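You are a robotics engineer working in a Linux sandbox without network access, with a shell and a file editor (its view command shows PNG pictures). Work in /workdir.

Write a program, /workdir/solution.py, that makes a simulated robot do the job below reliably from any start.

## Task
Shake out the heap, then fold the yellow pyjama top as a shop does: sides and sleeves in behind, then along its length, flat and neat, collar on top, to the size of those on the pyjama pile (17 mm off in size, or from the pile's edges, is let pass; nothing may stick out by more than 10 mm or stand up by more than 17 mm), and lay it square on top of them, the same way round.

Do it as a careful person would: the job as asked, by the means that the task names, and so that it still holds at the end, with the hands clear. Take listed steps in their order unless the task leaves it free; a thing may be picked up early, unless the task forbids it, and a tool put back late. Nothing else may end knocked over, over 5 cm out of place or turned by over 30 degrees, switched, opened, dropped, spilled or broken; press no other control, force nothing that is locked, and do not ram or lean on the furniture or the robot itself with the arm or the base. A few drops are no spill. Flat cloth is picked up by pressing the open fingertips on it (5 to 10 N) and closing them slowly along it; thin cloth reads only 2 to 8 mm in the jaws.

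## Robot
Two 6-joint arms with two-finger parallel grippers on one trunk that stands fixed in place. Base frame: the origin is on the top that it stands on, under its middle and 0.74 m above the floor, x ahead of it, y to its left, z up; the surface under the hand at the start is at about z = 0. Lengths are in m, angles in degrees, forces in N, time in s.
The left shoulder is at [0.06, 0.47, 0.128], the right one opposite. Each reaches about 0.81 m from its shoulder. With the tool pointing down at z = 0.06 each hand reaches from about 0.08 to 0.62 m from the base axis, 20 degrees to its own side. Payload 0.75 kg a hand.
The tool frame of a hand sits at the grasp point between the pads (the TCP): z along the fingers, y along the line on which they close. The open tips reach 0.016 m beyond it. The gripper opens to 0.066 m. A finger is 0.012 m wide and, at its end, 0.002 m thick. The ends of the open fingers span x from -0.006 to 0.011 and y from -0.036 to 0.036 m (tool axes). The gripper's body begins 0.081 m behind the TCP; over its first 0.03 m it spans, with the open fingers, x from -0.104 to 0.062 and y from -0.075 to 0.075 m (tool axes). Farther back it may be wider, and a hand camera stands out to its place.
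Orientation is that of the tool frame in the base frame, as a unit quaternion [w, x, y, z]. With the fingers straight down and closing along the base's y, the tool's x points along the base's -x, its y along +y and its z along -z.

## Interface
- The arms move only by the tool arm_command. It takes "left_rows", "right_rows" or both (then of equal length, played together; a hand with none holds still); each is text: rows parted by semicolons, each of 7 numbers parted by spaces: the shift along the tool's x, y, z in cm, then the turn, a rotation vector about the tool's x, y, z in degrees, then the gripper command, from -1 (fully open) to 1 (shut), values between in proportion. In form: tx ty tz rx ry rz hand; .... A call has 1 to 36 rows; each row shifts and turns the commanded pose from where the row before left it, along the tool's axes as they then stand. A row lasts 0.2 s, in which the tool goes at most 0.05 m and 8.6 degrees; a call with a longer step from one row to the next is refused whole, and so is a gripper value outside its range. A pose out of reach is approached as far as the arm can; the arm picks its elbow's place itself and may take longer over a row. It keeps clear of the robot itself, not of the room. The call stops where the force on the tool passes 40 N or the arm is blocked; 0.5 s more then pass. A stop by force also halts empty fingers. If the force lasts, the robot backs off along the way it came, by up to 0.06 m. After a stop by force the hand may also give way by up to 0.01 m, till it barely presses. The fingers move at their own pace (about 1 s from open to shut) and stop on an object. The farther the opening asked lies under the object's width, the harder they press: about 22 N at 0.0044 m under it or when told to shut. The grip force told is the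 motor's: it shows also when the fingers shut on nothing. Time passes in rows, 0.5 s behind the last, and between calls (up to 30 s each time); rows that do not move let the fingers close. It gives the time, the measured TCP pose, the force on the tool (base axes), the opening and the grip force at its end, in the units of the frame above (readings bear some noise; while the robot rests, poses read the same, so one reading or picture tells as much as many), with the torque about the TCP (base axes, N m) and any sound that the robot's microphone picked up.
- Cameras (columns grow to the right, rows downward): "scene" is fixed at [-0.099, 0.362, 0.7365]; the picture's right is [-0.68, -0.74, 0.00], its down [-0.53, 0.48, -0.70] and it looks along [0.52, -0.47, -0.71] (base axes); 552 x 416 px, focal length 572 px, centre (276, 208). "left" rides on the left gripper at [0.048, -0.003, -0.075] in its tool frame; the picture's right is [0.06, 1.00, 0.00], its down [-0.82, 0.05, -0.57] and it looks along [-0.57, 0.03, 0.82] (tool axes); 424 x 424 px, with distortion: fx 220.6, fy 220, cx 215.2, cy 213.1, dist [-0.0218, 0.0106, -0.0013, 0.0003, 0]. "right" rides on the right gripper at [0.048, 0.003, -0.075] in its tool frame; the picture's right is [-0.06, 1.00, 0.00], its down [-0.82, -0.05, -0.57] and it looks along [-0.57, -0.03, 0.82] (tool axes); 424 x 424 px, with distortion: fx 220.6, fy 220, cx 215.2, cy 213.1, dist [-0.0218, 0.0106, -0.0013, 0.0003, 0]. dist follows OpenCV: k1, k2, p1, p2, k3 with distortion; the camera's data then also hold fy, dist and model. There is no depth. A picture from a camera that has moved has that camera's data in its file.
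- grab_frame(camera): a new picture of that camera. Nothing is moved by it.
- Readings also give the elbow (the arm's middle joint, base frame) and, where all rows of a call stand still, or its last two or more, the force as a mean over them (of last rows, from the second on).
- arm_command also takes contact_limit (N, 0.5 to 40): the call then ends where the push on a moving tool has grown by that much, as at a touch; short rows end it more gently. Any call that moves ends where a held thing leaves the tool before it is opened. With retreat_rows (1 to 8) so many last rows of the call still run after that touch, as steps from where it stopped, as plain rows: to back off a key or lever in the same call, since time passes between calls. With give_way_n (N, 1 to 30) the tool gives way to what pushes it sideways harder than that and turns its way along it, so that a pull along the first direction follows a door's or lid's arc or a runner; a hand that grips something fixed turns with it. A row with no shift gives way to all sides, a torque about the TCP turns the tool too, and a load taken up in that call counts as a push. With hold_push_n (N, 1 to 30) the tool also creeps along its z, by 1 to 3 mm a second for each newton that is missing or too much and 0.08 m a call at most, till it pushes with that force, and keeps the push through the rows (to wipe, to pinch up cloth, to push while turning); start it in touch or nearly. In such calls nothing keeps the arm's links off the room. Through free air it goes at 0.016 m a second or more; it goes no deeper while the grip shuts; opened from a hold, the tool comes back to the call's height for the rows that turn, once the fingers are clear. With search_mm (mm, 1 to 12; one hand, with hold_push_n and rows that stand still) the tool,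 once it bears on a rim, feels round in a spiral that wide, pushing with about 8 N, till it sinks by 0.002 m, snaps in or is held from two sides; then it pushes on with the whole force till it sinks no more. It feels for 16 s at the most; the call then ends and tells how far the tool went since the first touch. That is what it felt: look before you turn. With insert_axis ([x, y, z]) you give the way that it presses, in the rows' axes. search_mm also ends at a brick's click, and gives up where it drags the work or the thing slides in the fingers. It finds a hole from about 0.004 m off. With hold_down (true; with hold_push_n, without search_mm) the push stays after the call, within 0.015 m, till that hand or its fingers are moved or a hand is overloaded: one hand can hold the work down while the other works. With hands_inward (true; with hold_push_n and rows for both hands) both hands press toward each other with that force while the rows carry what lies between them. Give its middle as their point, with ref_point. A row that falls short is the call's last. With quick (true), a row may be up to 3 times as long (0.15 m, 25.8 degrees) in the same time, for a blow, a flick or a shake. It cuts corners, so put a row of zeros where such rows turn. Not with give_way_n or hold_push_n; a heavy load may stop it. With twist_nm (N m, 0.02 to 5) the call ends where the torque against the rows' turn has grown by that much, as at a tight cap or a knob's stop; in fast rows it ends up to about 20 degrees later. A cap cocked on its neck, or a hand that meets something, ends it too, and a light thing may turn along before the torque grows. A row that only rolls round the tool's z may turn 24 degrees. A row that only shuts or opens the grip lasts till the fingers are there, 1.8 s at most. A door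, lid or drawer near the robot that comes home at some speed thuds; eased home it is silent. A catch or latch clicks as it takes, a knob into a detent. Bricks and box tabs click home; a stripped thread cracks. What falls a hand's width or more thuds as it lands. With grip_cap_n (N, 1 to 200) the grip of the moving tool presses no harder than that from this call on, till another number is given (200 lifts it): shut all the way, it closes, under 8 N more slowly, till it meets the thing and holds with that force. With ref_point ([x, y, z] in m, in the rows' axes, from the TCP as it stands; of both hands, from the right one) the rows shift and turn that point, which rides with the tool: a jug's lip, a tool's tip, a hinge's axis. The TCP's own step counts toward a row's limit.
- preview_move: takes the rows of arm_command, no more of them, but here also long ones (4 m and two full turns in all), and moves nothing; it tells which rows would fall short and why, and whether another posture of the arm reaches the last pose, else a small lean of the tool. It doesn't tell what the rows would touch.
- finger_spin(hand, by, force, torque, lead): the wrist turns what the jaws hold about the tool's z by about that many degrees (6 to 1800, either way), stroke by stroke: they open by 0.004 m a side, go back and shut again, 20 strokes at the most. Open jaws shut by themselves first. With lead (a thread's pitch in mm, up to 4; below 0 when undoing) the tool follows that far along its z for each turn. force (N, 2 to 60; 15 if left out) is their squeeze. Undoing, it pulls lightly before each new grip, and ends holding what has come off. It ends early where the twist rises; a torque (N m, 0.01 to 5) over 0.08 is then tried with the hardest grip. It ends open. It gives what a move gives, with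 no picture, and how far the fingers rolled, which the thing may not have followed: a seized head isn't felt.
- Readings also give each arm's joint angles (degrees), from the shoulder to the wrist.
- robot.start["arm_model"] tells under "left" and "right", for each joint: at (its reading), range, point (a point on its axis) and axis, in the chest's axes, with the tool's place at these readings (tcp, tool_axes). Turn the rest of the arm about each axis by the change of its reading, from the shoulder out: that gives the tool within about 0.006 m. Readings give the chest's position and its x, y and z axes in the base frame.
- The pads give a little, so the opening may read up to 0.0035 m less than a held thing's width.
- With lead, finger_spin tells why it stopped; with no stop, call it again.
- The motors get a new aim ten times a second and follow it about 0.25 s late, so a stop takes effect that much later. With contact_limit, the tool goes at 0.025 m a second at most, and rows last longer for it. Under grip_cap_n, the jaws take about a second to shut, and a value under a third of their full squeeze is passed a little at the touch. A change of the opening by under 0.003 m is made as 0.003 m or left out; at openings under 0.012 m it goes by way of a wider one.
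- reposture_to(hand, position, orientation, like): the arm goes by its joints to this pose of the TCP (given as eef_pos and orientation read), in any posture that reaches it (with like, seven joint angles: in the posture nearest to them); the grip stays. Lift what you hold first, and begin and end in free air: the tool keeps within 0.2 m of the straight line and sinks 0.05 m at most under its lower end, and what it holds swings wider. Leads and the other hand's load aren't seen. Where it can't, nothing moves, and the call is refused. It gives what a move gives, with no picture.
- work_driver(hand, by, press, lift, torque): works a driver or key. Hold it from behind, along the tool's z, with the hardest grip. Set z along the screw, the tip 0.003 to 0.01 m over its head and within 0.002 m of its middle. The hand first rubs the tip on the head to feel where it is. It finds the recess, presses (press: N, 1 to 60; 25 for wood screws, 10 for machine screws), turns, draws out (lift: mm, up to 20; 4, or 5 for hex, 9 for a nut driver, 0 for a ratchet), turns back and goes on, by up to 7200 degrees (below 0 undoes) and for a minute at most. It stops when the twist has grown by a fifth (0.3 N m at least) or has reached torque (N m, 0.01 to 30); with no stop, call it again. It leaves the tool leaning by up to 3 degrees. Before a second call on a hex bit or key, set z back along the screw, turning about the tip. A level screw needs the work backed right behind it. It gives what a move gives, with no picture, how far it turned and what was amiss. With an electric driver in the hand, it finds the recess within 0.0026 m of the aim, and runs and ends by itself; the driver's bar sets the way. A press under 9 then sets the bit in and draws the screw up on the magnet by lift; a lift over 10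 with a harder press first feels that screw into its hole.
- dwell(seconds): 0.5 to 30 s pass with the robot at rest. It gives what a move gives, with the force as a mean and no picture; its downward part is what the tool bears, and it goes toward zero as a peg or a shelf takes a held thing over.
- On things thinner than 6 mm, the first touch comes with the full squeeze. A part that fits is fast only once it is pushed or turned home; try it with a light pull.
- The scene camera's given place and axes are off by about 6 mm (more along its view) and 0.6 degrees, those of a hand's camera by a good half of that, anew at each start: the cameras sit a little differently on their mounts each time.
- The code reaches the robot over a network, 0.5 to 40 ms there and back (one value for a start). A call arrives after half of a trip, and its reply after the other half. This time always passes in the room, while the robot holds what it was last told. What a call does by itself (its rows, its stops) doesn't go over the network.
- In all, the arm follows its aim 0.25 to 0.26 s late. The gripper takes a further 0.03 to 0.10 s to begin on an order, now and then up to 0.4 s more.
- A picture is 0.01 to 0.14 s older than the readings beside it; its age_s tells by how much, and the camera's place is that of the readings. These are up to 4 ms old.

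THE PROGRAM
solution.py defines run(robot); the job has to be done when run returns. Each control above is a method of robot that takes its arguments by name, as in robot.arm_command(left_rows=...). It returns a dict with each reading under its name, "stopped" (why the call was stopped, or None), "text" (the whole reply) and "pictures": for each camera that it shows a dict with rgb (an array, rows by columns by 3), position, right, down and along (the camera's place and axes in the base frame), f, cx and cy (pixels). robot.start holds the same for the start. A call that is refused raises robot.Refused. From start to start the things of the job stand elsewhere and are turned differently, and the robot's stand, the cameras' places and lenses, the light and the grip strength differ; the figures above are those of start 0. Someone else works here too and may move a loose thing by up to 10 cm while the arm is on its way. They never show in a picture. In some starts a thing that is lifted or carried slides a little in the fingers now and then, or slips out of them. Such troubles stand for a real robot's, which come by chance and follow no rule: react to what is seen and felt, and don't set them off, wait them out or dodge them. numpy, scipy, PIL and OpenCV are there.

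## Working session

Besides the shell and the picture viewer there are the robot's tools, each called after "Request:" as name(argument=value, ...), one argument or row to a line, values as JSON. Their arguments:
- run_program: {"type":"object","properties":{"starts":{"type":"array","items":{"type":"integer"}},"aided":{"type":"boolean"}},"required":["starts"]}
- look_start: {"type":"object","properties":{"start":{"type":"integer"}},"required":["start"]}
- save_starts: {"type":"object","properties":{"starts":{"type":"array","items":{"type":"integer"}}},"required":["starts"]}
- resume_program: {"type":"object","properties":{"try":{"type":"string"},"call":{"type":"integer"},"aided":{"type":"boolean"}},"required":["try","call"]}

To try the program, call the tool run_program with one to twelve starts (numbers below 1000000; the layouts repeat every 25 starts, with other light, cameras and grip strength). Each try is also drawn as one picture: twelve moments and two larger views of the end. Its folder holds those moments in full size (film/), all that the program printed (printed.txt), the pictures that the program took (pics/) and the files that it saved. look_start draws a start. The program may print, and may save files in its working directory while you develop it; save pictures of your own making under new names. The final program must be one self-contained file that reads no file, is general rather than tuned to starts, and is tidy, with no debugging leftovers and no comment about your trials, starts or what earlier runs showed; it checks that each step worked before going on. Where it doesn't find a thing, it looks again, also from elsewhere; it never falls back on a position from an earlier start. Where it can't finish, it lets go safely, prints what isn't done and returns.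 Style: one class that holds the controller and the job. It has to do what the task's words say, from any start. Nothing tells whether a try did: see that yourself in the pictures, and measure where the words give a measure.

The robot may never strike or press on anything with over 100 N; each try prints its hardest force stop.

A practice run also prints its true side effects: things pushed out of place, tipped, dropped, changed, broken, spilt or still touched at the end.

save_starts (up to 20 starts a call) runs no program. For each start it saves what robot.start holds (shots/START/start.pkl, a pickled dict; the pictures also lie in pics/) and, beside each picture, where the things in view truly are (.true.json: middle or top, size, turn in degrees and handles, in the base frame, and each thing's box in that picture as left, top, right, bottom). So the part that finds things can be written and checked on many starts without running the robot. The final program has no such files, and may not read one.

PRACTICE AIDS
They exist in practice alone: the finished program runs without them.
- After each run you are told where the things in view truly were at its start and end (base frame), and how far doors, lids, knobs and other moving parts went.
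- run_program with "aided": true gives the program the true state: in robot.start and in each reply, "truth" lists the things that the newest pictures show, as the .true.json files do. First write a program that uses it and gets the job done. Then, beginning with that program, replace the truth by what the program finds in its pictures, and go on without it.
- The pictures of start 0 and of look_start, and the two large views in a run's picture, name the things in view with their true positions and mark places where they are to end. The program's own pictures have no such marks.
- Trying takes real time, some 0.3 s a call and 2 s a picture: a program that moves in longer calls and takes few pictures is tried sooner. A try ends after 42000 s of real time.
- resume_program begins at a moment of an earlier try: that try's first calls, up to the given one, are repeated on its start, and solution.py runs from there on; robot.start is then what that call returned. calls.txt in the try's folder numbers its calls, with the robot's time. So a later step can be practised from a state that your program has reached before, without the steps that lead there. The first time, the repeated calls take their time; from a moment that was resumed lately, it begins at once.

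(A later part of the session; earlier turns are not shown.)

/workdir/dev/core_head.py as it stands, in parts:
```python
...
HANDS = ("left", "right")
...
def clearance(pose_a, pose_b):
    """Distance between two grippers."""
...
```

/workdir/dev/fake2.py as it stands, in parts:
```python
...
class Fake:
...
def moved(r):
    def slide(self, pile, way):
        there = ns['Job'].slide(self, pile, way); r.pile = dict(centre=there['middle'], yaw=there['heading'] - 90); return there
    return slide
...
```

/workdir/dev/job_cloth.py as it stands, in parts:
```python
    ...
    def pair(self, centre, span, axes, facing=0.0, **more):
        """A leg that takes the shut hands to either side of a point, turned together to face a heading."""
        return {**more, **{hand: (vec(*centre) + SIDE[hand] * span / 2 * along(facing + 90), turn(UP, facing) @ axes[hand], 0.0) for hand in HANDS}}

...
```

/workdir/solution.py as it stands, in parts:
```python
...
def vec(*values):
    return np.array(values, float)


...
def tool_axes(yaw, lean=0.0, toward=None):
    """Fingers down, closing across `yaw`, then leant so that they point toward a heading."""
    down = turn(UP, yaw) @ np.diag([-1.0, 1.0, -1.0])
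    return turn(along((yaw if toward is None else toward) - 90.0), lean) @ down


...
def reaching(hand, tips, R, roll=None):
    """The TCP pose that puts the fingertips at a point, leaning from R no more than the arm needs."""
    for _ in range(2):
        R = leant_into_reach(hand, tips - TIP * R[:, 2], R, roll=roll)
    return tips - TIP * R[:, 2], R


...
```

```bash
cd /workdir/dev; cat job_cloth.py devrun.py v4.py
```

```text
    # ---- Carrying cloth between both hands.

    def pair(self, centre, span, axes, facing=0.0, **more):
        """A leg that takes the shut hands to either side of a point, turned together to face a heading."""
        return {**more, **{hand: (vec(*centre) + SIDE[hand] * span / 2 * along(facing + 90), turn(UP, facing) @ axes[hand], 0.0) for hand in HANDS}}

    def shake(self, x, y, z, span, axes):
        self.move(*(self.pair((x + dx, y, z), span, axes, pace=0.15) for dx in (0.06, -0.06, 0.06, -0.06, 0.0)), quick=True)

    def raised(self, shift):
        return {"rows": 2, **{hand: (self.here(hand)[0] + shift, self.here(hand)[1], 0.0) for hand in HANDS}}

    def take_end(self, end, left_side, half, goal, facing_there=0.0, style=None):
        """Pinches a square end with both hands, the left one on the given side of it, so that they can take it to a goal.

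        Returns the hands' axes as for facing straight ahead, the heading they face, and how deep they hold.
        """
        edges = {hand: spot(end, 0.0, left_side * SIDE[hand] * half) for hand in HANDS}
        facing = wrapped(heading_of(edges["left"] - edges["right"]) - 90)
        axes = pinch_axes({hand: (edges[hand], end["heading"]) for hand in HANDS},
                          {hand: vec(*goal[:2], 0) + SIDE[hand] * half * along(facing_there + 90) for hand in HANDS}, facing_there - facing)
        depths = self.pinch({hand: (edges[hand], along(end["heading"]), axes[hand]) for hand in HANDS}, style)
        return {hand: turn(UP, -facing) @ axes[hand] for hand in HANDS}, facing, depths

    # ---- Shaking out and laying flat.

    def spread_heap(self, pictures):
        patch = footprint(pictures)
        hull = cv2.convexHull(outline(patch).astype(np.float32)).reshape(-1, 2).astype(float)
        ends = sorted(max(itertools.combinations(hull, 2), key=lambda two: np.linalg.norm(two[0] - two[1])), key=lambda p: -p[1])
        inward = {hand: tip_of(patch, end) for hand, end in zip(HANDS, ends)}
        spots = {hand: vec(*end, 0) + 0.018 * inward[hand] for hand, end in zip(HANDS, ends)}
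        ways = {hand: np.cross(UP, inward[hand]) for hand in HANDS}
        axes = pinch_axes({hand: (spots[hand], heading_of(ways[hand])) for hand in HANDS})
        self.stage = "heap"
        self.pinch({hand: (spots[hand], ways[hand], axes[hand]) for hand in HANDS}, (0.019, 0.038, 0, 0, 7))
        axes = {hand: turn(UP, wrapped(2 * (90 - heading_of(inward[hand]))) / 2) @ axes[hand] for hand in HANDS}
        y = 0.04
        self.move(self.raised(0.06 * UP), self.pair((0.33, y, 0.25), 0.30, axes), self.pair((0.38, y, 0.45), 0.43, axes))
        self.shake(0.38, y, 0.45, 0.43, axes)
        self.move(self.pair((0.58, y, 0.38), 0.43, axes), self.pair((0.55, y, 0.31), 0.43, axes), self.pair((0.21, y, 0.02), 0.43, axes))
        self.let_go({hand: 0.03 * SIDE[hand] * along(90) for hand in HANDS})

    def lay_by_hem(self, end, left_side, hem_far, y):
        """Hangs the top from its hem, shakes it and lays it along the table; returns the heading from hem to collar."""
        half, crossed = end["width"] / 2 - 0.016, abs(abs(end["heading"]) - 90) < 45
        self.stage = "hem"
        span, hang = 2 * half + 0.012, 0.43
        x0, x1, way = (0.095, 0.535, 1) if hem_far else (0.62, 0.18, -1)
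        axes, facing, _ = self.take_end(end, left_side, half, (min(x0, x1), y))
        x = 0.3 if hem_far else 0.45
        legs = [self.raised(0.05 * UP)]
        if crossed:
            axes = {hand: upright(axes[hand]) for hand in HANDS}
            legs += [self.pair((0.34, y, z), span, axes, share * facing) for share, z in ((1, 0.16), (0.7, 0.26), (0.35, 0.36))]
        self.move(*legs, self.pair((x, y, hang + 0.04), span, axes))
        self.shake(x, y, hang + 0.04, span, axes)
        self.move(self.pair((x0, y, hang + 0.02), span, axes, rows=7), self.pair((x0, y, hang + 0.02), span, axes, rows=3),
                  self.pair((x0 + way * 0.03, y, hang - 0.03), span, axes, rows=2),
                  self.pair((x1 - way * 0.03, y, 0.035), span, axes, pace=0.04), self.pair((x1, y, 0.008), span, axes, rows=2))
        self.let_go({hand: 0.025 * way * along(0) for hand in HANDS})
        return 180.0 if hem_far else 0.0

    def lay_across(self, end, left_side):
        """Puts the hem down a quarter turn round, where each hand can take the corner that the other had."""
        half = end["width"] / 2 - 0.016
        self.stage = "hem"
        axes, facing, _ = self.take_end(end, left_side, half, (0.34, 0.1), -90.0)
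        axes, span = {hand: upright(axes[hand]) for hand in HANDS}, 2 * half + 0.012
        self.move(self.raised(0.05 * UP), self.pair((0.36, 0.05, 0.36), span, axes, facing),
                  *(self.pair((0.34, y, z), span, axes, facing) for y, z, facing in
                    ((0.08, 0.43, -30), (0.13, 0.44, -60), (0.2, 0.42, -90), (0.17, 0.33, -90), (0.2, 0.19, -90), (0.02, 0.03, -90))),
                  self.pair((0.34, -0.01, 0.01), span, axes, -90, rows=2))
        self.let_go({hand: 0.025 * along(-90) for hand in HANDS})
        return 90.0

    def sides_of(self, end):
        far = abs(end["heading"]) > 90
        return {"left": -1 if far else 1, "right": 1 if far else -1}

    def stroke_sleeves(self, end):
        """Strokes both sleeves outward with open fingertips, which turns back a cuff that lies folded over."""
        sides, opening, push = self.sides_of(end), 0.045, self.v["stroke"] == "push"
        starts = {hand: spot(end, 0.335, 0.115 * sides[hand]) for hand in HANDS}
        goals = {hand: spot(end, 0.295, 0.255 * sides[hand]) for hand in HANDS}
        axes = pinch_axes({hand: (starts[hand], heading_of(goals[hand] - starts[hand]) + 90) for hand in HANDS})
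        level = 0.004 if push else self.v["stroke"]
        self.swing({hand: (*reaching(hand, starts[hand] + 0.13 * UP, axes[hand]), opening) for hand in HANDS})
        self.move({hand: (starts[hand] + 0.03 * UP, axes[hand], opening) for hand in HANDS},
                  {"rows": 2, **{hand: (starts[hand] + level * UP, axes[hand], opening) for hand in HANDS}})
        if push:
            self.pressed.update(HANDS)
        self.move({"pace": 0.02, **{hand: (goals[hand] + level * UP, axes[hand], opening) for hand in HANDS}}, **({"hold_push_n": 2} if push else {}))
        self.move({hand: (goals[hand] + 0.13 * UP, axes[hand], opening) for hand in HANDS})

    def look(self, tag, centre, radius, height, level=0.0):
        return cloth_patch(self.keep(tag, self.survey(centre, radius, level)), height)

    def see_top(self, tag, near, depth):
        patch, white = self.look(tag, (0.36, 0.05), 0.25, 0.002)
        top = square_end(patch, 0.325, depth, near)
        local = seen_from(top, outline(patch))
        top.update(length=length_of(top, patch, 0.085), face_up=white.sum() * CELL ** 2 > 0.0015, sleeves=(local[:, 1].max(), -local[:, 1].min()), area=patch.sum() * CELL ** 2)
        self.note("top", top)
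        return dict(top, patch=patch)

    def lay_flat(self, y):
        top, laid = self.see_top("lay1", None, 0.14), False
        for k in range(3):
            far = abs(top["heading"]) > 90
            if laid and far and not top["face_up"]:
                break
            left_side = self.sides_of(top)["left"]
            if far == top["face_up"]:
                top = self.see_top("across", self.lay_across(top, left_side), 0.07)
                near = self.lay_by_hem(top, 1, True, y)
            else:
                near = self.lay_by_hem(top, left_side, not far, y)
            top, laid = self.see_top("lay", near, 0.22), True
            self.stroke_sleeves(top)
            top = self.see_top("stroked", near, 0.22)
        return top

    # ---- Folding.

    def arc(self, start, goal, R, rise):
        return [(start + (goal - start) * (1 - math.cos(a)) / 2 + rise * math.sin(a) * UP, R, 0.0) for a in np.linspace(0, math.pi, 6)[1:]]

    def fold_point(self, end, side, start, goal, rise, level, wipe, tag):
        """Pinches the edge at (length, aside) on one side, and lays that point of the edge at the goal."""
        hand = "left" if side == self.sides_of(end)["left"] else "right"
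        inward, edge = -side * along(end["heading"] + 90), spot(end, start[0], side * start[1])
        R = pinch_axes({hand: (edge, heading_of(inward))})[hand]
        self.park(*HANDS)
        self.stage = tag
        depth = self.pinch({hand: (edge, inward, R)})[hand]
        legs = self.arc(self.here(hand)[0], spot(end, goal[0], side * (goal[1] + depth), level), R, rise)
        self.move(*({"pace": 0.035, hand: leg} for leg in legs), {hand: legs[-1]})
        if wipe:
            self.let_go({hand: 0.045 * inward}, 0.028, 0.006)
        else:
            self.let_go({hand: 0.02 * inward}, 0.028)

    def cuff(self, end, patch, side):
        local = seen_from(end, outline(patch)) * (1, side)
        length = local[local[:, 1] > local[:, 1].max() - 0.004, 0].mean() - 0.012
        return length, local[np.abs(local[:, 0] - length) < 0.004, 1].max()

    def fold_sides(self, top, width):
        cuffs = {side: self.cuff(top, top["patch"], side) for side in (1, -1)}
        for side in (1, -1):
            first = self.v["first"]
            self.fold_point(top, side, (first, top["width"] / 2), (first, width + 0.006 - top["width"] / 2), self.v["rise"], 0.012, False, "side")
        patch = self.look("sides", spot(top, 0.21, 0), 0.22, 0.005)[0]
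        for side, level in ((1, 0.016), (-1, 0.022)):
            length, aside = cuffs[side]
            self.note("cuff", cuffs[side], self.cuff(top, patch, side))
            self.fold_point(top, side, self.cuff(top, patch, side), (length - self.v["pull"][0], width + 0.006 - aside - self.v["pull"][1]),
                            0.85 * (aside - width / 2 - 0.026), level, self.v["wipe"], "cuff")

    def fold_length(self, strip, length):
        half = min(strip["width"], 0.2) / 2 - 0.022
        sides, inward = self.sides_of(strip), along(strip["heading"])
        self.stage = "length"
        axes, facing, depths = self.take_end(strip, sides["left"], half, spot(strip, 0.38, 0))
        arcs = {hand: self.arc(self.here(hand)[0], spot(strip, 2 * (strip["length"] - length) - depths[hand] - 0.002, sides[hand] * half, 0.022),
                               turn(UP, facing) @ axes[hand], 0.135) for hand in HANDS}
        self.move(*({"pace": 0.04, **{hand: arcs[hand][k] for hand in HANDS}} for k in (0, 1, 2, 3, 4, 4)))
        self.let_go({hand: (0.04 if self.v["wipe"] else 0.02) * inward for hand in HANDS}, 0.03, 0.006 if self.v["wipe"] else 0.04)

    def lay_on_pile(self, pack, pile):
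        """Lifts the pack by its fold, which turns its front up, and draws it onto the pile from the collar end."""
        half, top = min(pack["width"], 0.2) / 2 - 0.024, 0.042
        self.stage = "pack"
        axes, facing, _ = self.take_end(pack, -1, half, spot(pile, -0.1, 0), pile["heading"], self.v["pack"])
        axes, span, hang, heading = {hand: upright(axes[hand]) for hand in HANDS}, 2 * half + 0.004, pack["length"] - 0.012, pile["heading"]
        rolled = {hand: turn(along(-90), self.v["roll"]) @ axes[hand] for hand in HANDS}
        fold = -pack["length"] / 2 + 0.008
        self.move(self.raised(0.05 * UP + 0.02 * along(pack["heading"])),
                  self.pair(spot(pack, 0.6 * hang, 0, hang + top + 0.02), span, axes, facing, pace=0.04))
        self.glance("pack_up")
        over = self.pair(spot(pile, fold + hang + 0.025, 0, top + hang + 0.025), span, axes, heading, pace=0.035)
        self.move(over, dict(over, rows=3))
        self.glance("pack_over")
        self.move(self.pair(spot(pile, fold + hang - 0.02, 0, top + hang - 0.02), span, axes, heading, pace=0.03),
                  self.pair(spot(pile, fold + 0.025, 0, top + 0.04), span, rolled, heading, pace=0.03),
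                  self.pair(spot(pile, fold, 0, top + 0.014), span, rolled, heading, rows=3))
        self.glance("pack_down")
        self.let_go({hand: -0.02 * along(heading) for hand in HANDS}, 0.035, 0.02)

    def work(self):
        pictures = self.take_bearings()
        home = pile = self.find_pile(pile_in(pictures)["middle"])
        self.spread_heap(pictures + self.keep("heap", self.survey((0.29, 0.05), 0.15)))
        top = self.lay_flat(max(0.05, pile["outline"][:, 1].max() + 0.296))
        self.fold_sides(top, 0.189)
        patch, white = self.look("strip", spot(top, 0.21, 0), 0.2, 0.009)
        strip = square_end(patch, 0.19, 0.3, 180); strip["length"] = length_of(strip, patch, 0.085); self.note("strip", strip)
        self.fold_length(strip, 0.235)
        patch, white = self.look("pack", spot(strip, 0.32, 0), 0.11, 0.014)
        pack = square_end(patch, 0.19, 0.17, 180); pack["length"] = length_of(pack, patch, 0.085); self.note("pack", pack)
        way = way_into_reach(pile, outline(patch)[::5])
        there = self.slide(pile, way); self.note("expected", way, there["middle"], there["heading"])
        pile = self.find_pile(there["middle"])
        self.lay_on_pile(pack, pile)
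        self.look("laid", pile["middle"], 0.11, 0.056, 0.05)
        self.slide(pile, way_to(pile, home))
        self.keep("final", self.look_down(home["middle"], 0.05))
        self.park(*HANDS)

import pickle, time, traceback
KEYS = {0.3538: 0, 0.2828: 1, 0.2896: 2, 0.3096: 3, 0.2728: 4, 0.3109: 5, 0.2957: 6, 0.3384: 7, 0.3044: 8, 0.2927: 9, 0.302: 10, 0.3157: 11, 0.3505: 12, 0.3706: 13, 0.3042: 14, 0.3566: 15, 0.3596: 16, 0.2762: 17, 0.3215: 18, 0.3034: 19, 0.3075: 20, 0.2962: 21, 0.276: 22, 0.3113: 23, 0.3512: 24}


class Dev(Job):
    def __init__(self, robot):
        super().__init__(robot)
        self.log, self.t0, self.n, self.last_truth, self.calls = open("log.txt", "a"), time.time(), 0, None, 0
        self.piles = {}
        np.set_printoptions(precision=4, suppress=True, linewidth=250, legacy="1.25")

    def note(self, *things):
        print(f"[{self.reply['time_s']:.1f} {time.time() - self.t0:.0f} #{self.calls}]", *things, file=self.log, flush=True)

    def truth(self):
        return self.last_truth

    def see_truth(self, reply):
        for t in reply.get("truth") or []:
            if "yellow" in t["name"]: self.last_truth = t
            elif "folded" in t["name"]: self.piles[t["centre"][2] > 0.02] = (t["centre"], t["yaw"])

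    def send(self, paths, **options):
        stopped = super().send(paths, **options)
        self.calls += 1
        self.see_truth(self.reply)
        self.note("  ", len(next(iter(paths.values()))), options or "", *(f"{h[0]} {self.tips(h).round(3)} e{(1000 * (self.reading(h)[0] - self.sent[h][0])).round()} F{self.reply[h + '_force']} g{self.gap(h)}" for h in paths), stopped or "")
        return stopped

    def settle(self, hand):
        e0 = (1000 * (self.reading(hand)[0] - self.sent[hand][0])).round()
        try:
            super().settle(hand); self.calls += 1
            self.note("  settle", hand, e0, (1000 * (self.reading(hand)[0] - self.sent[hand][0])).round(), self.reply["stopped"])
        except self.robot.Refused as e:
            self.note("  settle refused", e)

    def take(self, camera):
        reply = self.robot.grab_frame(camera=camera); self.calls += 1
        self.see_truth(reply)
        robot, self.robot = self.robot, type("R", (), {"grab_frame": staticmethod(lambda camera: reply)})
        picture = super().take(camera)
        self.robot = robot
        return picture

    def keep(self, tag, pictures):
        self.n += 1
        pickle.dump(dict(pics=[{k: v for k, v in p.items() if k != "layers"} for p in pictures], truth=self.last_truth, piles=self.piles, errors=self.errors), open(f"k{self.n:03d}_{tag}.pkl", "wb"))
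        self.note("KEEP", self.n, tag, {k: v for k, v in (self.last_truth or {}).items() if k not in ("name", "box")}, "PILES", self.piles)
        return pictures

    def glance(self, tag, hand=None):
        self.keep("g_" + tag, [self.take(c) for c in ("scene",) + HANDS])


def run(robot):
    job = Dev(robot)
    s = KEYS[min(KEYS, key=lambda k: abs(k - robot.start["left_eef_pos"][0]))]
    job.v = variant(s); job.note(s, job.v)
    try:
        job.work()
    except Exception as e:
        job.note(traceback.format_exc()); print("failed", e)
    print(s, "real", round(time.time() - job.t0))


def variant(s):
    k = [0, 2, 1, 5, 3, 8, 4, 9, 6, 11, 7, 20].index(s)
    return dict(style=(0.026, 0.04, 1, 4, 7), stroke=(0.009, "push", 0.012)[k % 3], first=(0.05, 0.07)[k // 6], rise=(0.045, 0.068)[k // 3 % 2],
                pull=((0.024, 0.015), (0.012, 0.008))[k // 2 % 2], wipe=(k + k // 4) % 2 == 0,
                pack=((0.036, 0.056, 1, 8, 7), (0.045, 0.06, 1, 5, 7), (0.03, 0.05, 1, 3, 7))[(k + k // 3) % 3], roll=(0, 35)[(k + k // 2) % 2])
```

```bash
cd /workdir/dev; cat fake2.py; tail -25 /tmp/fk20/log.txt | cut -c1-220; cat /tmp/dbg.py
```

```text
"""kinematic stand-in with a flat painted world"""
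import pickle, sys, os, glob, json, numpy as np, cv2
from scipy.spatial.transform import Rotation as Rot
src = open('/workdir/solution.py').read(); ns = {}; exec(src, ns); globals().update({k: v for k, v in ns.items() if not k.startswith('__')})
def shirt(kind, hem, heading):
    e = {"middle": vec(*hem, 0), "heading": heading}
    h = {"flat": [(0, .162), (.25, .162), (.245, .22), (.33, .265), (.375, .155), (.43, .058), (.41, 0)],
         "flop": [(0, .162), (.2, .162), (.26, .24), (.28, .22), (.28, 0)], "strip": [(0, .095), (.41, .095), (.43, .058), (.41, 0)],
         "pack": [(.205, .095), (.41, .095), (.43, .058), (.41, 0)]}[kind]
    P = np.array([spot(e, *q) for q in h + [(a, -b) for a, b in h[::-1]]])
    return P, [spot(e, .015, .15), spot(e, .015, -.15), spot(e, .32, -.25), spot(e, .32, .25)]
class Fake:
    class Refused(Exception): pass
    def __init__(s, n):
        s.start = pickle.load(open(f'/workdir/shots/{n}/start.pkl', 'rb')); s.cur = dict(s.start); s.t = 0; s.n = n
        s.P = {h: (np.array(s.start[h + '_eef_pos']), Rot.from_quat(np.roll(s.start[h + '_orientation'], -1))) for h in HANDS}
        s.mount = {}
        for h in HANDS:
            p, R = s.P[h]; pic = s.start['pictures'][h]; s.mount[h] = (R.inv().apply(pic['position'] - p), R.inv().as_matrix() @ camera_axes(pic))
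        for f in glob.glob(f'/workdir/shots/{n}/pics/*.true.json'):
            for t in json.load(open(f))['things']:
                if 'folded' in t['name'] and t['centre'][2] > 0.025: s.pile = t
        s.B = n % 25 in (2, 5, 8, 9, 11, 12, 20, 21, 23); s.releases = 0; s.closed = False; s.low = 9; s.gap = 9
    def arm_command(s, quick=False, **kw):
        for h in HANDS:
            if h + '_rows' not in kw: continue
            p, R = s.P[h]; rows = [np.array(r.split(), float) for r in kw[h + '_rows'].split(';')]; k = 3 if quick else 1
            assert len(rows) <= 36
            for r in rows:
                assert np.linalg.norm(r[:3]) <= 5.0 * k and np.linalg.norm(r[3:6]) <= 8.6 * k and abs(r[6]) <= 1, r
                p = p + R.apply(r[:3] / 100); R = R * Rot.from_rotvec(r[3:6], degrees=True)
                if s.t > 3 and not feasible(h, p, R.as_matrix(), -0.5): print('infeasible', s.t, h, p.round(3), inverse_kinematics(h, p, R.as_matrix()))
            if 'hold_push_n' in kw: p = p + 0.008 * R.apply(kw.get('insert_axis', [0, 0, 1]))
            s.P[h] = (p, R); s.cur[h + '_eef_pos'] = list(p); s.cur[h + '_orientation'] = list(np.roll(R.as_quat(), 1)); s.cur[h + '_finger_gap'] = max(0.004, 0.033 * (1 - r[6]))
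            if 'hold_push_n' in kw: s.P[h] = (p + 0.005 * R.apply(kw.get('insert_axis', [0, 0, 1])), R)
            q = inverse_kinematics(h, p, R.as_matrix()) * JOINT_SIGN[h]; s.cur[h + '_joint angles'] = list(np.insert(q, 2, 0))
        closed = any(s.cur[h + '_finger_gap'] < 0.005 for h in HANDS); s.releases += s.closed and not closed; s.closed = closed
        s.t += 0.5 + 0.2 * len(rows); s.cur['time_s'] = s.t; s.cur['stopped'] = None
        return dict(s.cur)
    def reposture_to(s, hand, position, orientation, like=None):
        s.P[hand] = (np.array(position), Rot.from_quat(np.roll(orientation, -1))); s.t += 1
        return dict(s.cur)
    def world(s):
        k = s.releases; hem, hd = (0.555, 0.05), 178
        if k == 0: return np.array([(.2, .07, 0), (.224, .156, 0), (.33, .14, 0), (.39, .02, 0), (.344, -.056, 0), (.25, -.03, 0)]), [vec(0, 0, 0)] * 4, None
        if k == 1: return (*shirt('flop', (0.49, 0.03), 176), vec(0.25, 0.04, 0) if s.B else None)
        if k == 2: return (*shirt('flop', (0.34, -0.03), 92), None) if s.B else (*shirt('flat', (0.165, 0.05), 2), vec(0.42, 0.04, 0))
        return (*shirt('flat' if k < 7 else 'strip' if k == 7 else 'pack', hem, hd), None)
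    def grab_frame(s, camera):
        pic = dict(s.start['pictures'][camera])
        if camera in HANDS:
            p, R = s.P[camera]; pic['position'] = p + R.apply(s.mount[camera][0]); pic['right'], pic['down'], pic['along'] = (R.as_matrix() @ s.mount[camera][1]).T
        pic['place'], pic['view'] = np.array(pic['position']), camera_axes(pic)
        im = np.zeros_like(pic['rgb']); im[:] = (165, 120, 78)
        def fill(P, c):
            P = np.vstack([np.linspace(a, b, 20) for a, b in zip(P, np.roll(P, -1, 0))]); cv2.fillPoly(im, [np.round(project(pic, P)[0] * 8).astype('i4')], c, cv2.LINE_AA, 3)
        disc = lambda c: np.array([c + 0.03 * along(a) for a in range(0, 360, 20)])
        P, own, moon = s.world(); fill(P, (175, 138, 58))
        if moon is not None: fill(disc(moon), (220, 220, 215))
        e = {"middle": vec(*s.pile['centre'][:2], 0.04), "heading": s.pile['yaw'] + 90}
        fill(np.array([spot(e, *q) for q in ((-.11, .09), (.095, .09), (.11, .055), (.095, 0), (.11, -.055), (.095, -.09), (-.11, -.09))]), (60, 130, 120)); fill(disc(spot(e, -0.04, 0)), (220, 220, 215))
        pic['rgb'] = im; s.t += 0.05
        return dict(s.cur, pictures={camera: pic}, truth=[dict(name='yellow', own_corners=[list(p) for p in own])])
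def moved(r):
    def slide(self, pile, way):
        there = ns['Job'].slide(self, pile, way); r.pile = dict(centre=there['middle'], yaw=there['heading'] - 90); return there
    return slide
if __name__ == '__main__':
    ns['calibrate'] = lambda pics: ({c: np.zeros(12) for c in HANDS + ('scene',)}, {c: 9999 for c in HANDS + ('scene',)})
    for n in sys.argv[1:]:
        os.system(f'rm -rf /tmp/fk{n}; mkdir -p /tmp/fk{n}'); os.chdir(f'/tmp/fk{n}')
        r = Fake(int(n)); ns['Dev'].slide = moved(r); r.v = ns['variant'](int(n)); ns['run'](r); print('sim time', round(r.t), 'releases', r.releases)
[122.0 3 #104]   settle right [ 0.  0. -0.] [ 0.  0. -0.] None
[125.5 3 #105]    10  l [0.229 0.217 0.359] e[ 0. -0.  0.] F[0.5, 0.4, 0.7] g0.066 
[125.5 3 #106]   settle left [ 0. -0.  0.] [ 0. -0.  0.] None
[127.9 3 #109]    4  l [0.33  0.212 0.361] e[0. 0. 0.] F[0.5, 0.4, 0.7] g0.066 r [ 0.33  -0.112  0.361] e[-0. -0.  0.] F[-0.2, 0.2, -0.8] g0.066 
[129.1 3 #112]    3  l [0.431 0.214 0.36 ] e[ 0.  0. -0.] F[0.5, 0.4, 0.7] g0.066 r [ 0.409 -0.132  0.354] e[-0. -0.  0.] F[-0.2, 0.2, -0.8] g0.066 
[129.1 3 #114] KEEP 4 across {'own_corners': [[0.18956788349659814, -0.020244062100088698, 0.0], [0.4893851316023269, -0.00977421308933843, 0.0], [0.5786798678099737, 0.2985299388217359, 0.0], [0.0789844543004258, 0.2810
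[129.1 3 #114] top {'middle': array([ 0.3403, -0.0319,  0.    ]), 'heading': 92.11394468183096, 'width': 0.32646519784434963, 'fit': 0.99987847, 'length': 0.284100681973111, 'face_up': False, 'sleeves': (0.23687349464626
[131.7 3 #115]    10  l [ 0.193 -0.031  0.13 ] e[-0.  0. -0.] F[0.5, 0.4, 0.7] g0.0399993 
[135.8 3 #116]    18  r [ 0.487 -0.021  0.13 ] e[-0. -0.  0.] F[-0.2, 0.2, -0.8] g0.0399993 
[136.9 3 #117]    3  l [ 0.193 -0.031  0.03 ] e[0. 0. 0.] F[0.5, 0.4, 0.7] g0.0399993 r [ 0.487 -0.021  0.03 ] e[ 0. -0.  0.] F[-0.2, 0.2, -0.8] g0.0399993 
[138.0 3 #118]    3  l [ 0.193 -0.031  0.003] e[-0.  0.  0.] F[0.5, 0.4, 0.7] g0.0399993 
[141.1 3 #119]    13 {'hold_push_n': 7, 'insert_axis': [0.2582, -0.0698, 0.9636]} l [ 0.192 -0.011 -0.005] e[ 0.  0. -8.] F[0.5, 0.4, 0.7] g0.004 
[141.1 3 #119] PINCH hem left (0.026, 0.04, 1, 4, 7) 0 0.004
[142.2 3 #120]    3  r [ 0.487 -0.021  0.003] e[-0. -0.  0.] F[-0.2, 0.2, -0.8] g0.0399993 
[145.3 3 #121]    13 {'hold_push_n': 7, 'insert_axis': [-0.2582, 0.0698, 0.9636]} r [ 0.486 -0.001 -0.005] e[ 0. -0. -8.] F[-0.2, 0.2, -0.8] g0.004 
[145.3 3 #121] PINCH hem right (0.026, 0.04, 1, 4, 7) 0 0.004
[145.3 3 #121] Traceback (most recent call last):
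  File "<string>", line 1088, in run
  File "<string>", line 1012, in work
  File "<string>", line 933, in lay_flat
  File "<string>", line 873, in lay_by_hem
  File "<string>", line 657, in move
  File "<string>", line 648, in route
RuntimeError: the hands would meet

import sys,os
sys.argv=sys.argv[:2]; n=int(sys.argv[1])
exec(open('/workdir/dev/fake2.py').read().split("if __name__")[0])
ns['calibrate'] = lambda pics: ({c: np.zeros(12) for c in HANDS + ('scene',)}, {c: 9999 for c in HANDS + ('scene',)})
old=ns['leant_into_reach']
def new(hand,p,R,margin=1.0):
    try: return old(hand,p,R,margin)
    except RuntimeError:
        print(hand,p,'z',R[:,2].round(2),'x',R[:,0].round(2))
        for lean in range(-20,100,20): print(lean,np.round(inverse_kinematics(hand,p,turn(along(outward(hand,p)-90),lean)@R) if inverse_kinematics(hand,p,turn(along(outward(hand,p)-90),lean)@R) is not None else 0))
        raise
ns['leant_into_reach']=new
os.chdir('/tmp'); r=Fake(n); ns['Dev'].slide=moved(r); r.v=ns['variant'](n); ns['run'](r)
```

```bash
cd /workdir/dev; ./mk job_pile.py job_cloth.py devrun.py v4.py; cat > /tmp/dbg2.py <<'E'
import sys,os
sys.argv=sys.argv[:2]; n=int(sys.argv[1])
exec(open('/workdir/dev/fake2.py').read().split("if __name__")[0])
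ns['calibrate'] = lambda pics: ({c: np.zeros(12) for c in HANDS + ('scene',)}, {c: 9999 for c in HANDS + ('scene',)})
old=ns['Job'].apart
def new(self,paths):
    ok=old(self,paths)
    if not ok and self.reply['time_s']>140 and len(paths)==2:
        for a,b in zip(paths['left'],paths['right']): print(a[0].round(3),a[1][:,2].round(2),a[1][:,0].round(2),b[0].round(3),b[1][:,2].round(2),b[1][:,0].round(2),round(clearance(a[:2],b[:2]),3))
    return ok
ns['Job'].apart=new
os.chdir('/tmp'); r=Fake(n); ns['Dev'].slide=moved(r); r.v=ns['variant'](n); ns['run'](r)
E
python3 /tmp/dbg2.py 20 | head -50; grep "top {" /tmp/fk20/log.txt /tmp/fk2/log.txt | cut -c1-200; grep -n "pile {" /tmp/fk20/log.txt | cut -c1-200
```

```text
[ 0.188 -0.012  0.03 ] [ 0.26  0.04 -0.97] [-0.97 -0.03 -0.26] [ 0.482 -0.002  0.03 ] [ 0.26  0.11 -0.96] [0.97 0.01 0.26] 0.034
[ 0.188 -0.012  0.055] [ 0.26  0.01 -0.97] [-0.97 -0.04 -0.26] [ 0.482 -0.003  0.055] [ 0.26  0.14 -0.96] [ 0.97 -0.    0.26] 0.033
[0.188 0.011 0.086] [ 0.19 -0.03 -0.98] [-0.98 -0.04 -0.19] [0.484 0.017 0.084] [ 0.29  0.27 -0.92] [ 0.95 -0.01  0.3 ] 0.021
[0.187 0.034 0.116] [ 0.13 -0.06 -0.99] [-0.99 -0.04 -0.13] [0.485 0.038 0.113] [ 0.32  0.39 -0.87] [ 0.94 -0.03  0.34] 0.01
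[0.187 0.056 0.146] [ 0.06 -0.1  -0.99] [-1.   -0.04 -0.06] [0.486 0.058 0.142] [ 0.34  0.5  -0.8 ] [ 0.93 -0.05  0.37] 0.016
[0.187 0.079 0.176] [ 0.   -0.14 -0.99] [-1.   -0.04  0.01] [0.487 0.078 0.171] [ 0.36  0.6  -0.71] [ 0.91 -0.07  0.4 ] 0.034
[0.191 0.096 0.201] [-0.01 -0.1  -0.99] [-1.    0.08 -0.  ] [0.483 0.061 0.197] [ 0.38  0.58 -0.72] [ 0.92 -0.18  0.34] 0.028
[0.194 0.113 0.226] [-0.01 -0.07 -1.  ] [-0.98  0.2  -0.01] [0.479 0.043 0.222] [ 0.4   0.55 -0.74] [ 0.92 -0.28  0.29] 0.025
[0.198 0.131 0.251] [-0.01 -0.03 -1.  ] [-0.95  0.32 -0.01] [0.476 0.026 0.247] [ 0.41  0.52 -0.75] [ 0.9  -0.38  0.23] 0.026
[0.202 0.148 0.276] [ 0.  0. -1.] [-0.9   0.43 -0.  ] [0.472 0.008 0.272] [ 0.42  0.49 -0.77] [ 0.86 -0.48  0.17] 0.036
[0.216 0.164 0.301] [ 0.01 -0.01 -1.  ] [-0.83  0.55 -0.01] [ 0.458 -0.008  0.297] [ 0.42  0.48 -0.77] [ 0.81 -0.58  0.08] 0.039
[0.23  0.18  0.326] [ 0.01 -0.01 -1.  ] [-0.75  0.66 -0.02] [ 0.443 -0.023  0.322] [ 0.41  0.48 -0.78] [ 0.75 -0.66 -0.01] 0.047
[0.244 0.196 0.351] [ 0.02 -0.02 -1.  ] [-0.65  0.76 -0.03] [ 0.429 -0.039  0.348] [ 0.41  0.47 -0.78] [ 0.67 -0.74 -0.1 ] 0.061
[0.258 0.212 0.376] [ 0.02 -0.03 -1.  ] [-0.53  0.85 -0.03] [ 0.415 -0.055  0.373] [ 0.4   0.47 -0.79] [ 0.57 -0.8  -0.18] 0.082
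[0.265 0.218 0.398] [ 0.09 -0.07 -0.99] [-0.43  0.9  -0.1 ] [ 0.391 -0.06   0.394] [ 0.39  0.5  -0.78] [ 0.5  -0.82 -0.28] 0.095
[0.273 0.223 0.419] [ 0.16 -0.12 -0.98] [-0.32  0.93 -0.17] [ 0.367 -0.065  0.416] [ 0.38  0.53 -0.76] [ 0.41 -0.83 -0.37] 0.11
[0.28  0.229 0.441] [ 0.22 -0.18 -0.96] [-0.2   0.95 -0.22] [ 0.343 -0.071  0.438] [ 0.37  0.56 -0.74] [ 0.33 -0.83 -0.46] 0.129
[0.288 0.235 0.463] [ 0.27 -0.24 -0.93] [-0.08  0.96 -0.27] [ 0.318 -0.076  0.459] [ 0.37  0.59 -0.72] [ 0.23 -0.81 -0.54] 0.15
[0.295 0.24  0.484] [ 0.31 -0.31 -0.9 ] [ 0.05  0.95 -0.31] [ 0.294 -0.081  0.481] [ 0.37  0.62 -0.69] [ 0.13 -0.78 -0.62] 0.174
failed the hands would meet
20 real 3
/tmp/fk20/log.txt:[95.3 2 #94] top {'middle': array([0.4913, 0.03  , 0.    ]), 'heading': 175.98000601684691, 'width': 0.32708908707579143, 'fit': 0.9999266, 'length': 0.2838243077885899, 'face_up': T
/tmp/fk20/log.txt:[129.1 3 #114] top {'middle': array([ 0.3403, -0.0319,  0.    ]), 'heading': 92.11394468183096, 'width': 0.32646519784434963, 'fit': 0.99987847, 'length': 0.284100681973111, 'face_up
/tmp/fk2/log.txt:[95.7 2 #94] top {'middle': array([0.4913, 0.0301, 0.    ]), 'heading': 175.9696686099777, 'width': 0.32700934949811833, 'fit': 0.9999363, 'length': 0.2836555256365826, 'face_up': Tru
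/tmp/fk2/log.txt:[129.5 3 #114] top {'middle': array([ 0.3404, -0.0318,  0.    ]), 'heading': 92.03518266869952, 'width': 0.32642951575726004, 'fit': 0.9999036, 'length': 0.28397051861924427, 'face_up
/tmp/fk2/log.txt:[166.4 3 #136] top {'middle': array([0.5563, 0.0499, 0.    ]), 'heading': 178.03829726373328, 'width': 0.3271680740176039, 'fit': 0.99990165, 'length': 0.4317192993598657, 'face_up': 
/tmp/fk2/log.txt:[185.5 4 #152] top {'middle': array([0.5563, 0.0499, 0.    ]), 'heading': 178.03829726373328, 'width': 0.3271680740176039, 'fit': 0.99990165, 'length': 0.4317192993598657, 'face_up': 
34:[58.1 1 #64] KEEP 1 pile {'own_corners': [[0.0, 0.0, 0.0], [0.0, 0.0, 0.0], [0.0, 0.0, 0.0], [0.0, 0.0, 0.0]]} PILES {}
35:[58.1 1 #64] pile {'middle': array([ 0.4555, -0.344 ,  0.    ]), 'heading': -27.926543155716786, 'width': 0.19393064349039515, 'fit': 0.9998762, 'length': 0.23420014920339377}
```

```bash
cd /workdir/dev; python3 - <<'E'
s=open('job_cloth.py').read()
s=s.replace("""legs += [self.pair((0.34, y, z), span, axes, share * facing) for share, z in ((1, 0.16), (0.7, 0.26), (0.35, 0.36))]""",
"""legs += [self.pair((0.34, across, z), span, axes, share * facing) for share, across, z in ((1, 0.0, 0.14), (0.7, 0.03, 0.26), (0.35, 0.05, 0.36))]""")
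open('job_cloth.py','w').write(s)
E
./mk job_pile.py job_cloth.py devrun.py v4.py; time ./fk
```

```text
sim time 361 releases 9
sim time 365 releases 9
sim time 357 releases 9
sim time 369 releases 9
sim time 363 releases 9
sim time 355 releases 9
sim time 375 releases 9
sim time 368 releases 9
sim time 366 releases 9
sim time 355 releases 9
failed the left hand cannot reach [0.09 0.24 0.47]
sim time 151 releases 2
sim time 368 releases 9
real	0m35.939s
user	1m5.037s
sys	0m2.527s
```

```bash
cd /workdir/dev; grep -n "share, across" job_cloth.py | cut -c1-120; tail -14 /tmp/fk20/log.txt | cut -c1-220; python3 - <<'E'
src=open('/workdir/solution.py').read(); exec(src)
for y in (0.2,0.22,0.24,0.26,0.28):
    out=[]
    for x in (0.095,0.11,0.13,0.15):
        for yaw in (0,180):
            try:
                p,R=reaching('left',vec(x,y,0.45),tool_axes(yaw+90)); out.append(str(round(np.degrees(np.arccos(-R[2,2])))))
            except RuntimeError: out.append('X')
    print(y,out)
E
cat piles.json
```

```text
56:            legs += [self.pair((0.34, across, z), span, axes, share * facing) for share, across, z in ((1, 0.0, 0.14)
[145.3 3 #121] PINCH hem right (0.026, 0.04, 1, 4, 7) 0 0.004
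[149.4 3 #122]    18  l [0.3   0.235 0.47 ] e[ 0. -0.  0.] F[0.5, 0.4, 0.7] g0.004 r [ 0.3   -0.071  0.47 ] e[-0. -0. -0.] F[-0.2, 0.2, -0.8] g0.004 
[150.9 3 #123]    5 {'quick': True} l [0.3   0.235 0.47 ] e[ 0. -0.  0.] F[0.5, 0.4, 0.7] g0.004 r [ 0.3   -0.071  0.47 ] e[-0. -0.  0.] F[-0.2, 0.2, -0.8] g0.004 
[150.9 3 #123] Traceback (most recent call last):
  File "<string>", line 1088, in run
  File "<string>", line 1012, in work
  File "<string>", line 933, in lay_flat
  File "<string>", line 875, in lay_by_hem
  File "<string>", line 657, in move
  File "<string>", line 635, in route
  File "<string>", line 170, in reaching
  File "<string>", line 144, in leant_into_reach
RuntimeError: the left hand cannot reach [0.09 0.24 0.47]

0.2 ['20', '20', '20', '20', '20', '20', '20', '20']
0.22 ['20', '20', '20', '20', '20', '20', '20', '20']
0.24 ['X', 'X', 'X', 'X', '20', '20', '20', '20']
0.26 ['X', 'X', 'X', 'X', 'X', 'X', 'X', 'X']
0.28 ['X', 'X', 'X', 'X', 'X', 'X', 'X', 'X']
[[0, 0.374, -0.37, 2], [1, 0.317, -0.428, 15], [2, 0.385, -0.43, 21], [3, 0.266, -0.358, 31], [4, 0.457, -0.412, -27], [5, 0.359, -0.411, 13], [6, 0.373, -0.425, 0], [7, 0.347, -0.354, 29], [8, 0.44, -0.411, 1], [9, 0.285, -0.353, -2], [10, 0.398, -0.376, 15], [11, 0.462, -0.45, 3], [12, 0.358, -0.369, -15], [13, 0.468, -0.336, 32], [14, 0.287, -0.399, 20], [15, 0.39, -0.343, -14], [16, 0.382, -0.382, -16], [17, 0.294, -0.362, -13], [18, 0.442, -0.394, -12], [19, 0.421, -0.375, -17], [20, 0.455, -0.344, -28], [21, 0.451, -0.42, 34], [22, 0.453, -0.348, -7], [23, 0.455, -0.416, -23], [24, 0.406, -0.387, 19]]
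```

```bash
cd /workdir/dev; python3 - <<'E'
s=open('job_cloth.py').read()
s=s.replace("""        x0, x1, way = (0.095, 0.535, 1) if hem_far else (0.62, 0.18, -1)
""","""        x0, x1, y, way = (0.095, 0.535, min(y, 0.062), 1) if hem_far else (0.62, 0.18, y, -1)
""")
open('job_cloth.py','w').write(s)
E
./mk job_pile.py job_cloth.py devrun.py v4.py; time ./fk
```

```text
sim time 361 releases 9
sim time 365 releases 9
sim time 357 releases 9
sim time 369 releases 9
sim time 363 releases 9
sim time 355 releases 9
sim time 375 releases 9
sim time 368 releases 9
sim time 366 releases 9
sim time 355 releases 9
sim time 351 releases 9
sim time 368 releases 9
real	0m45.592s
user	1m22.112s
sys	0m3.776s
```

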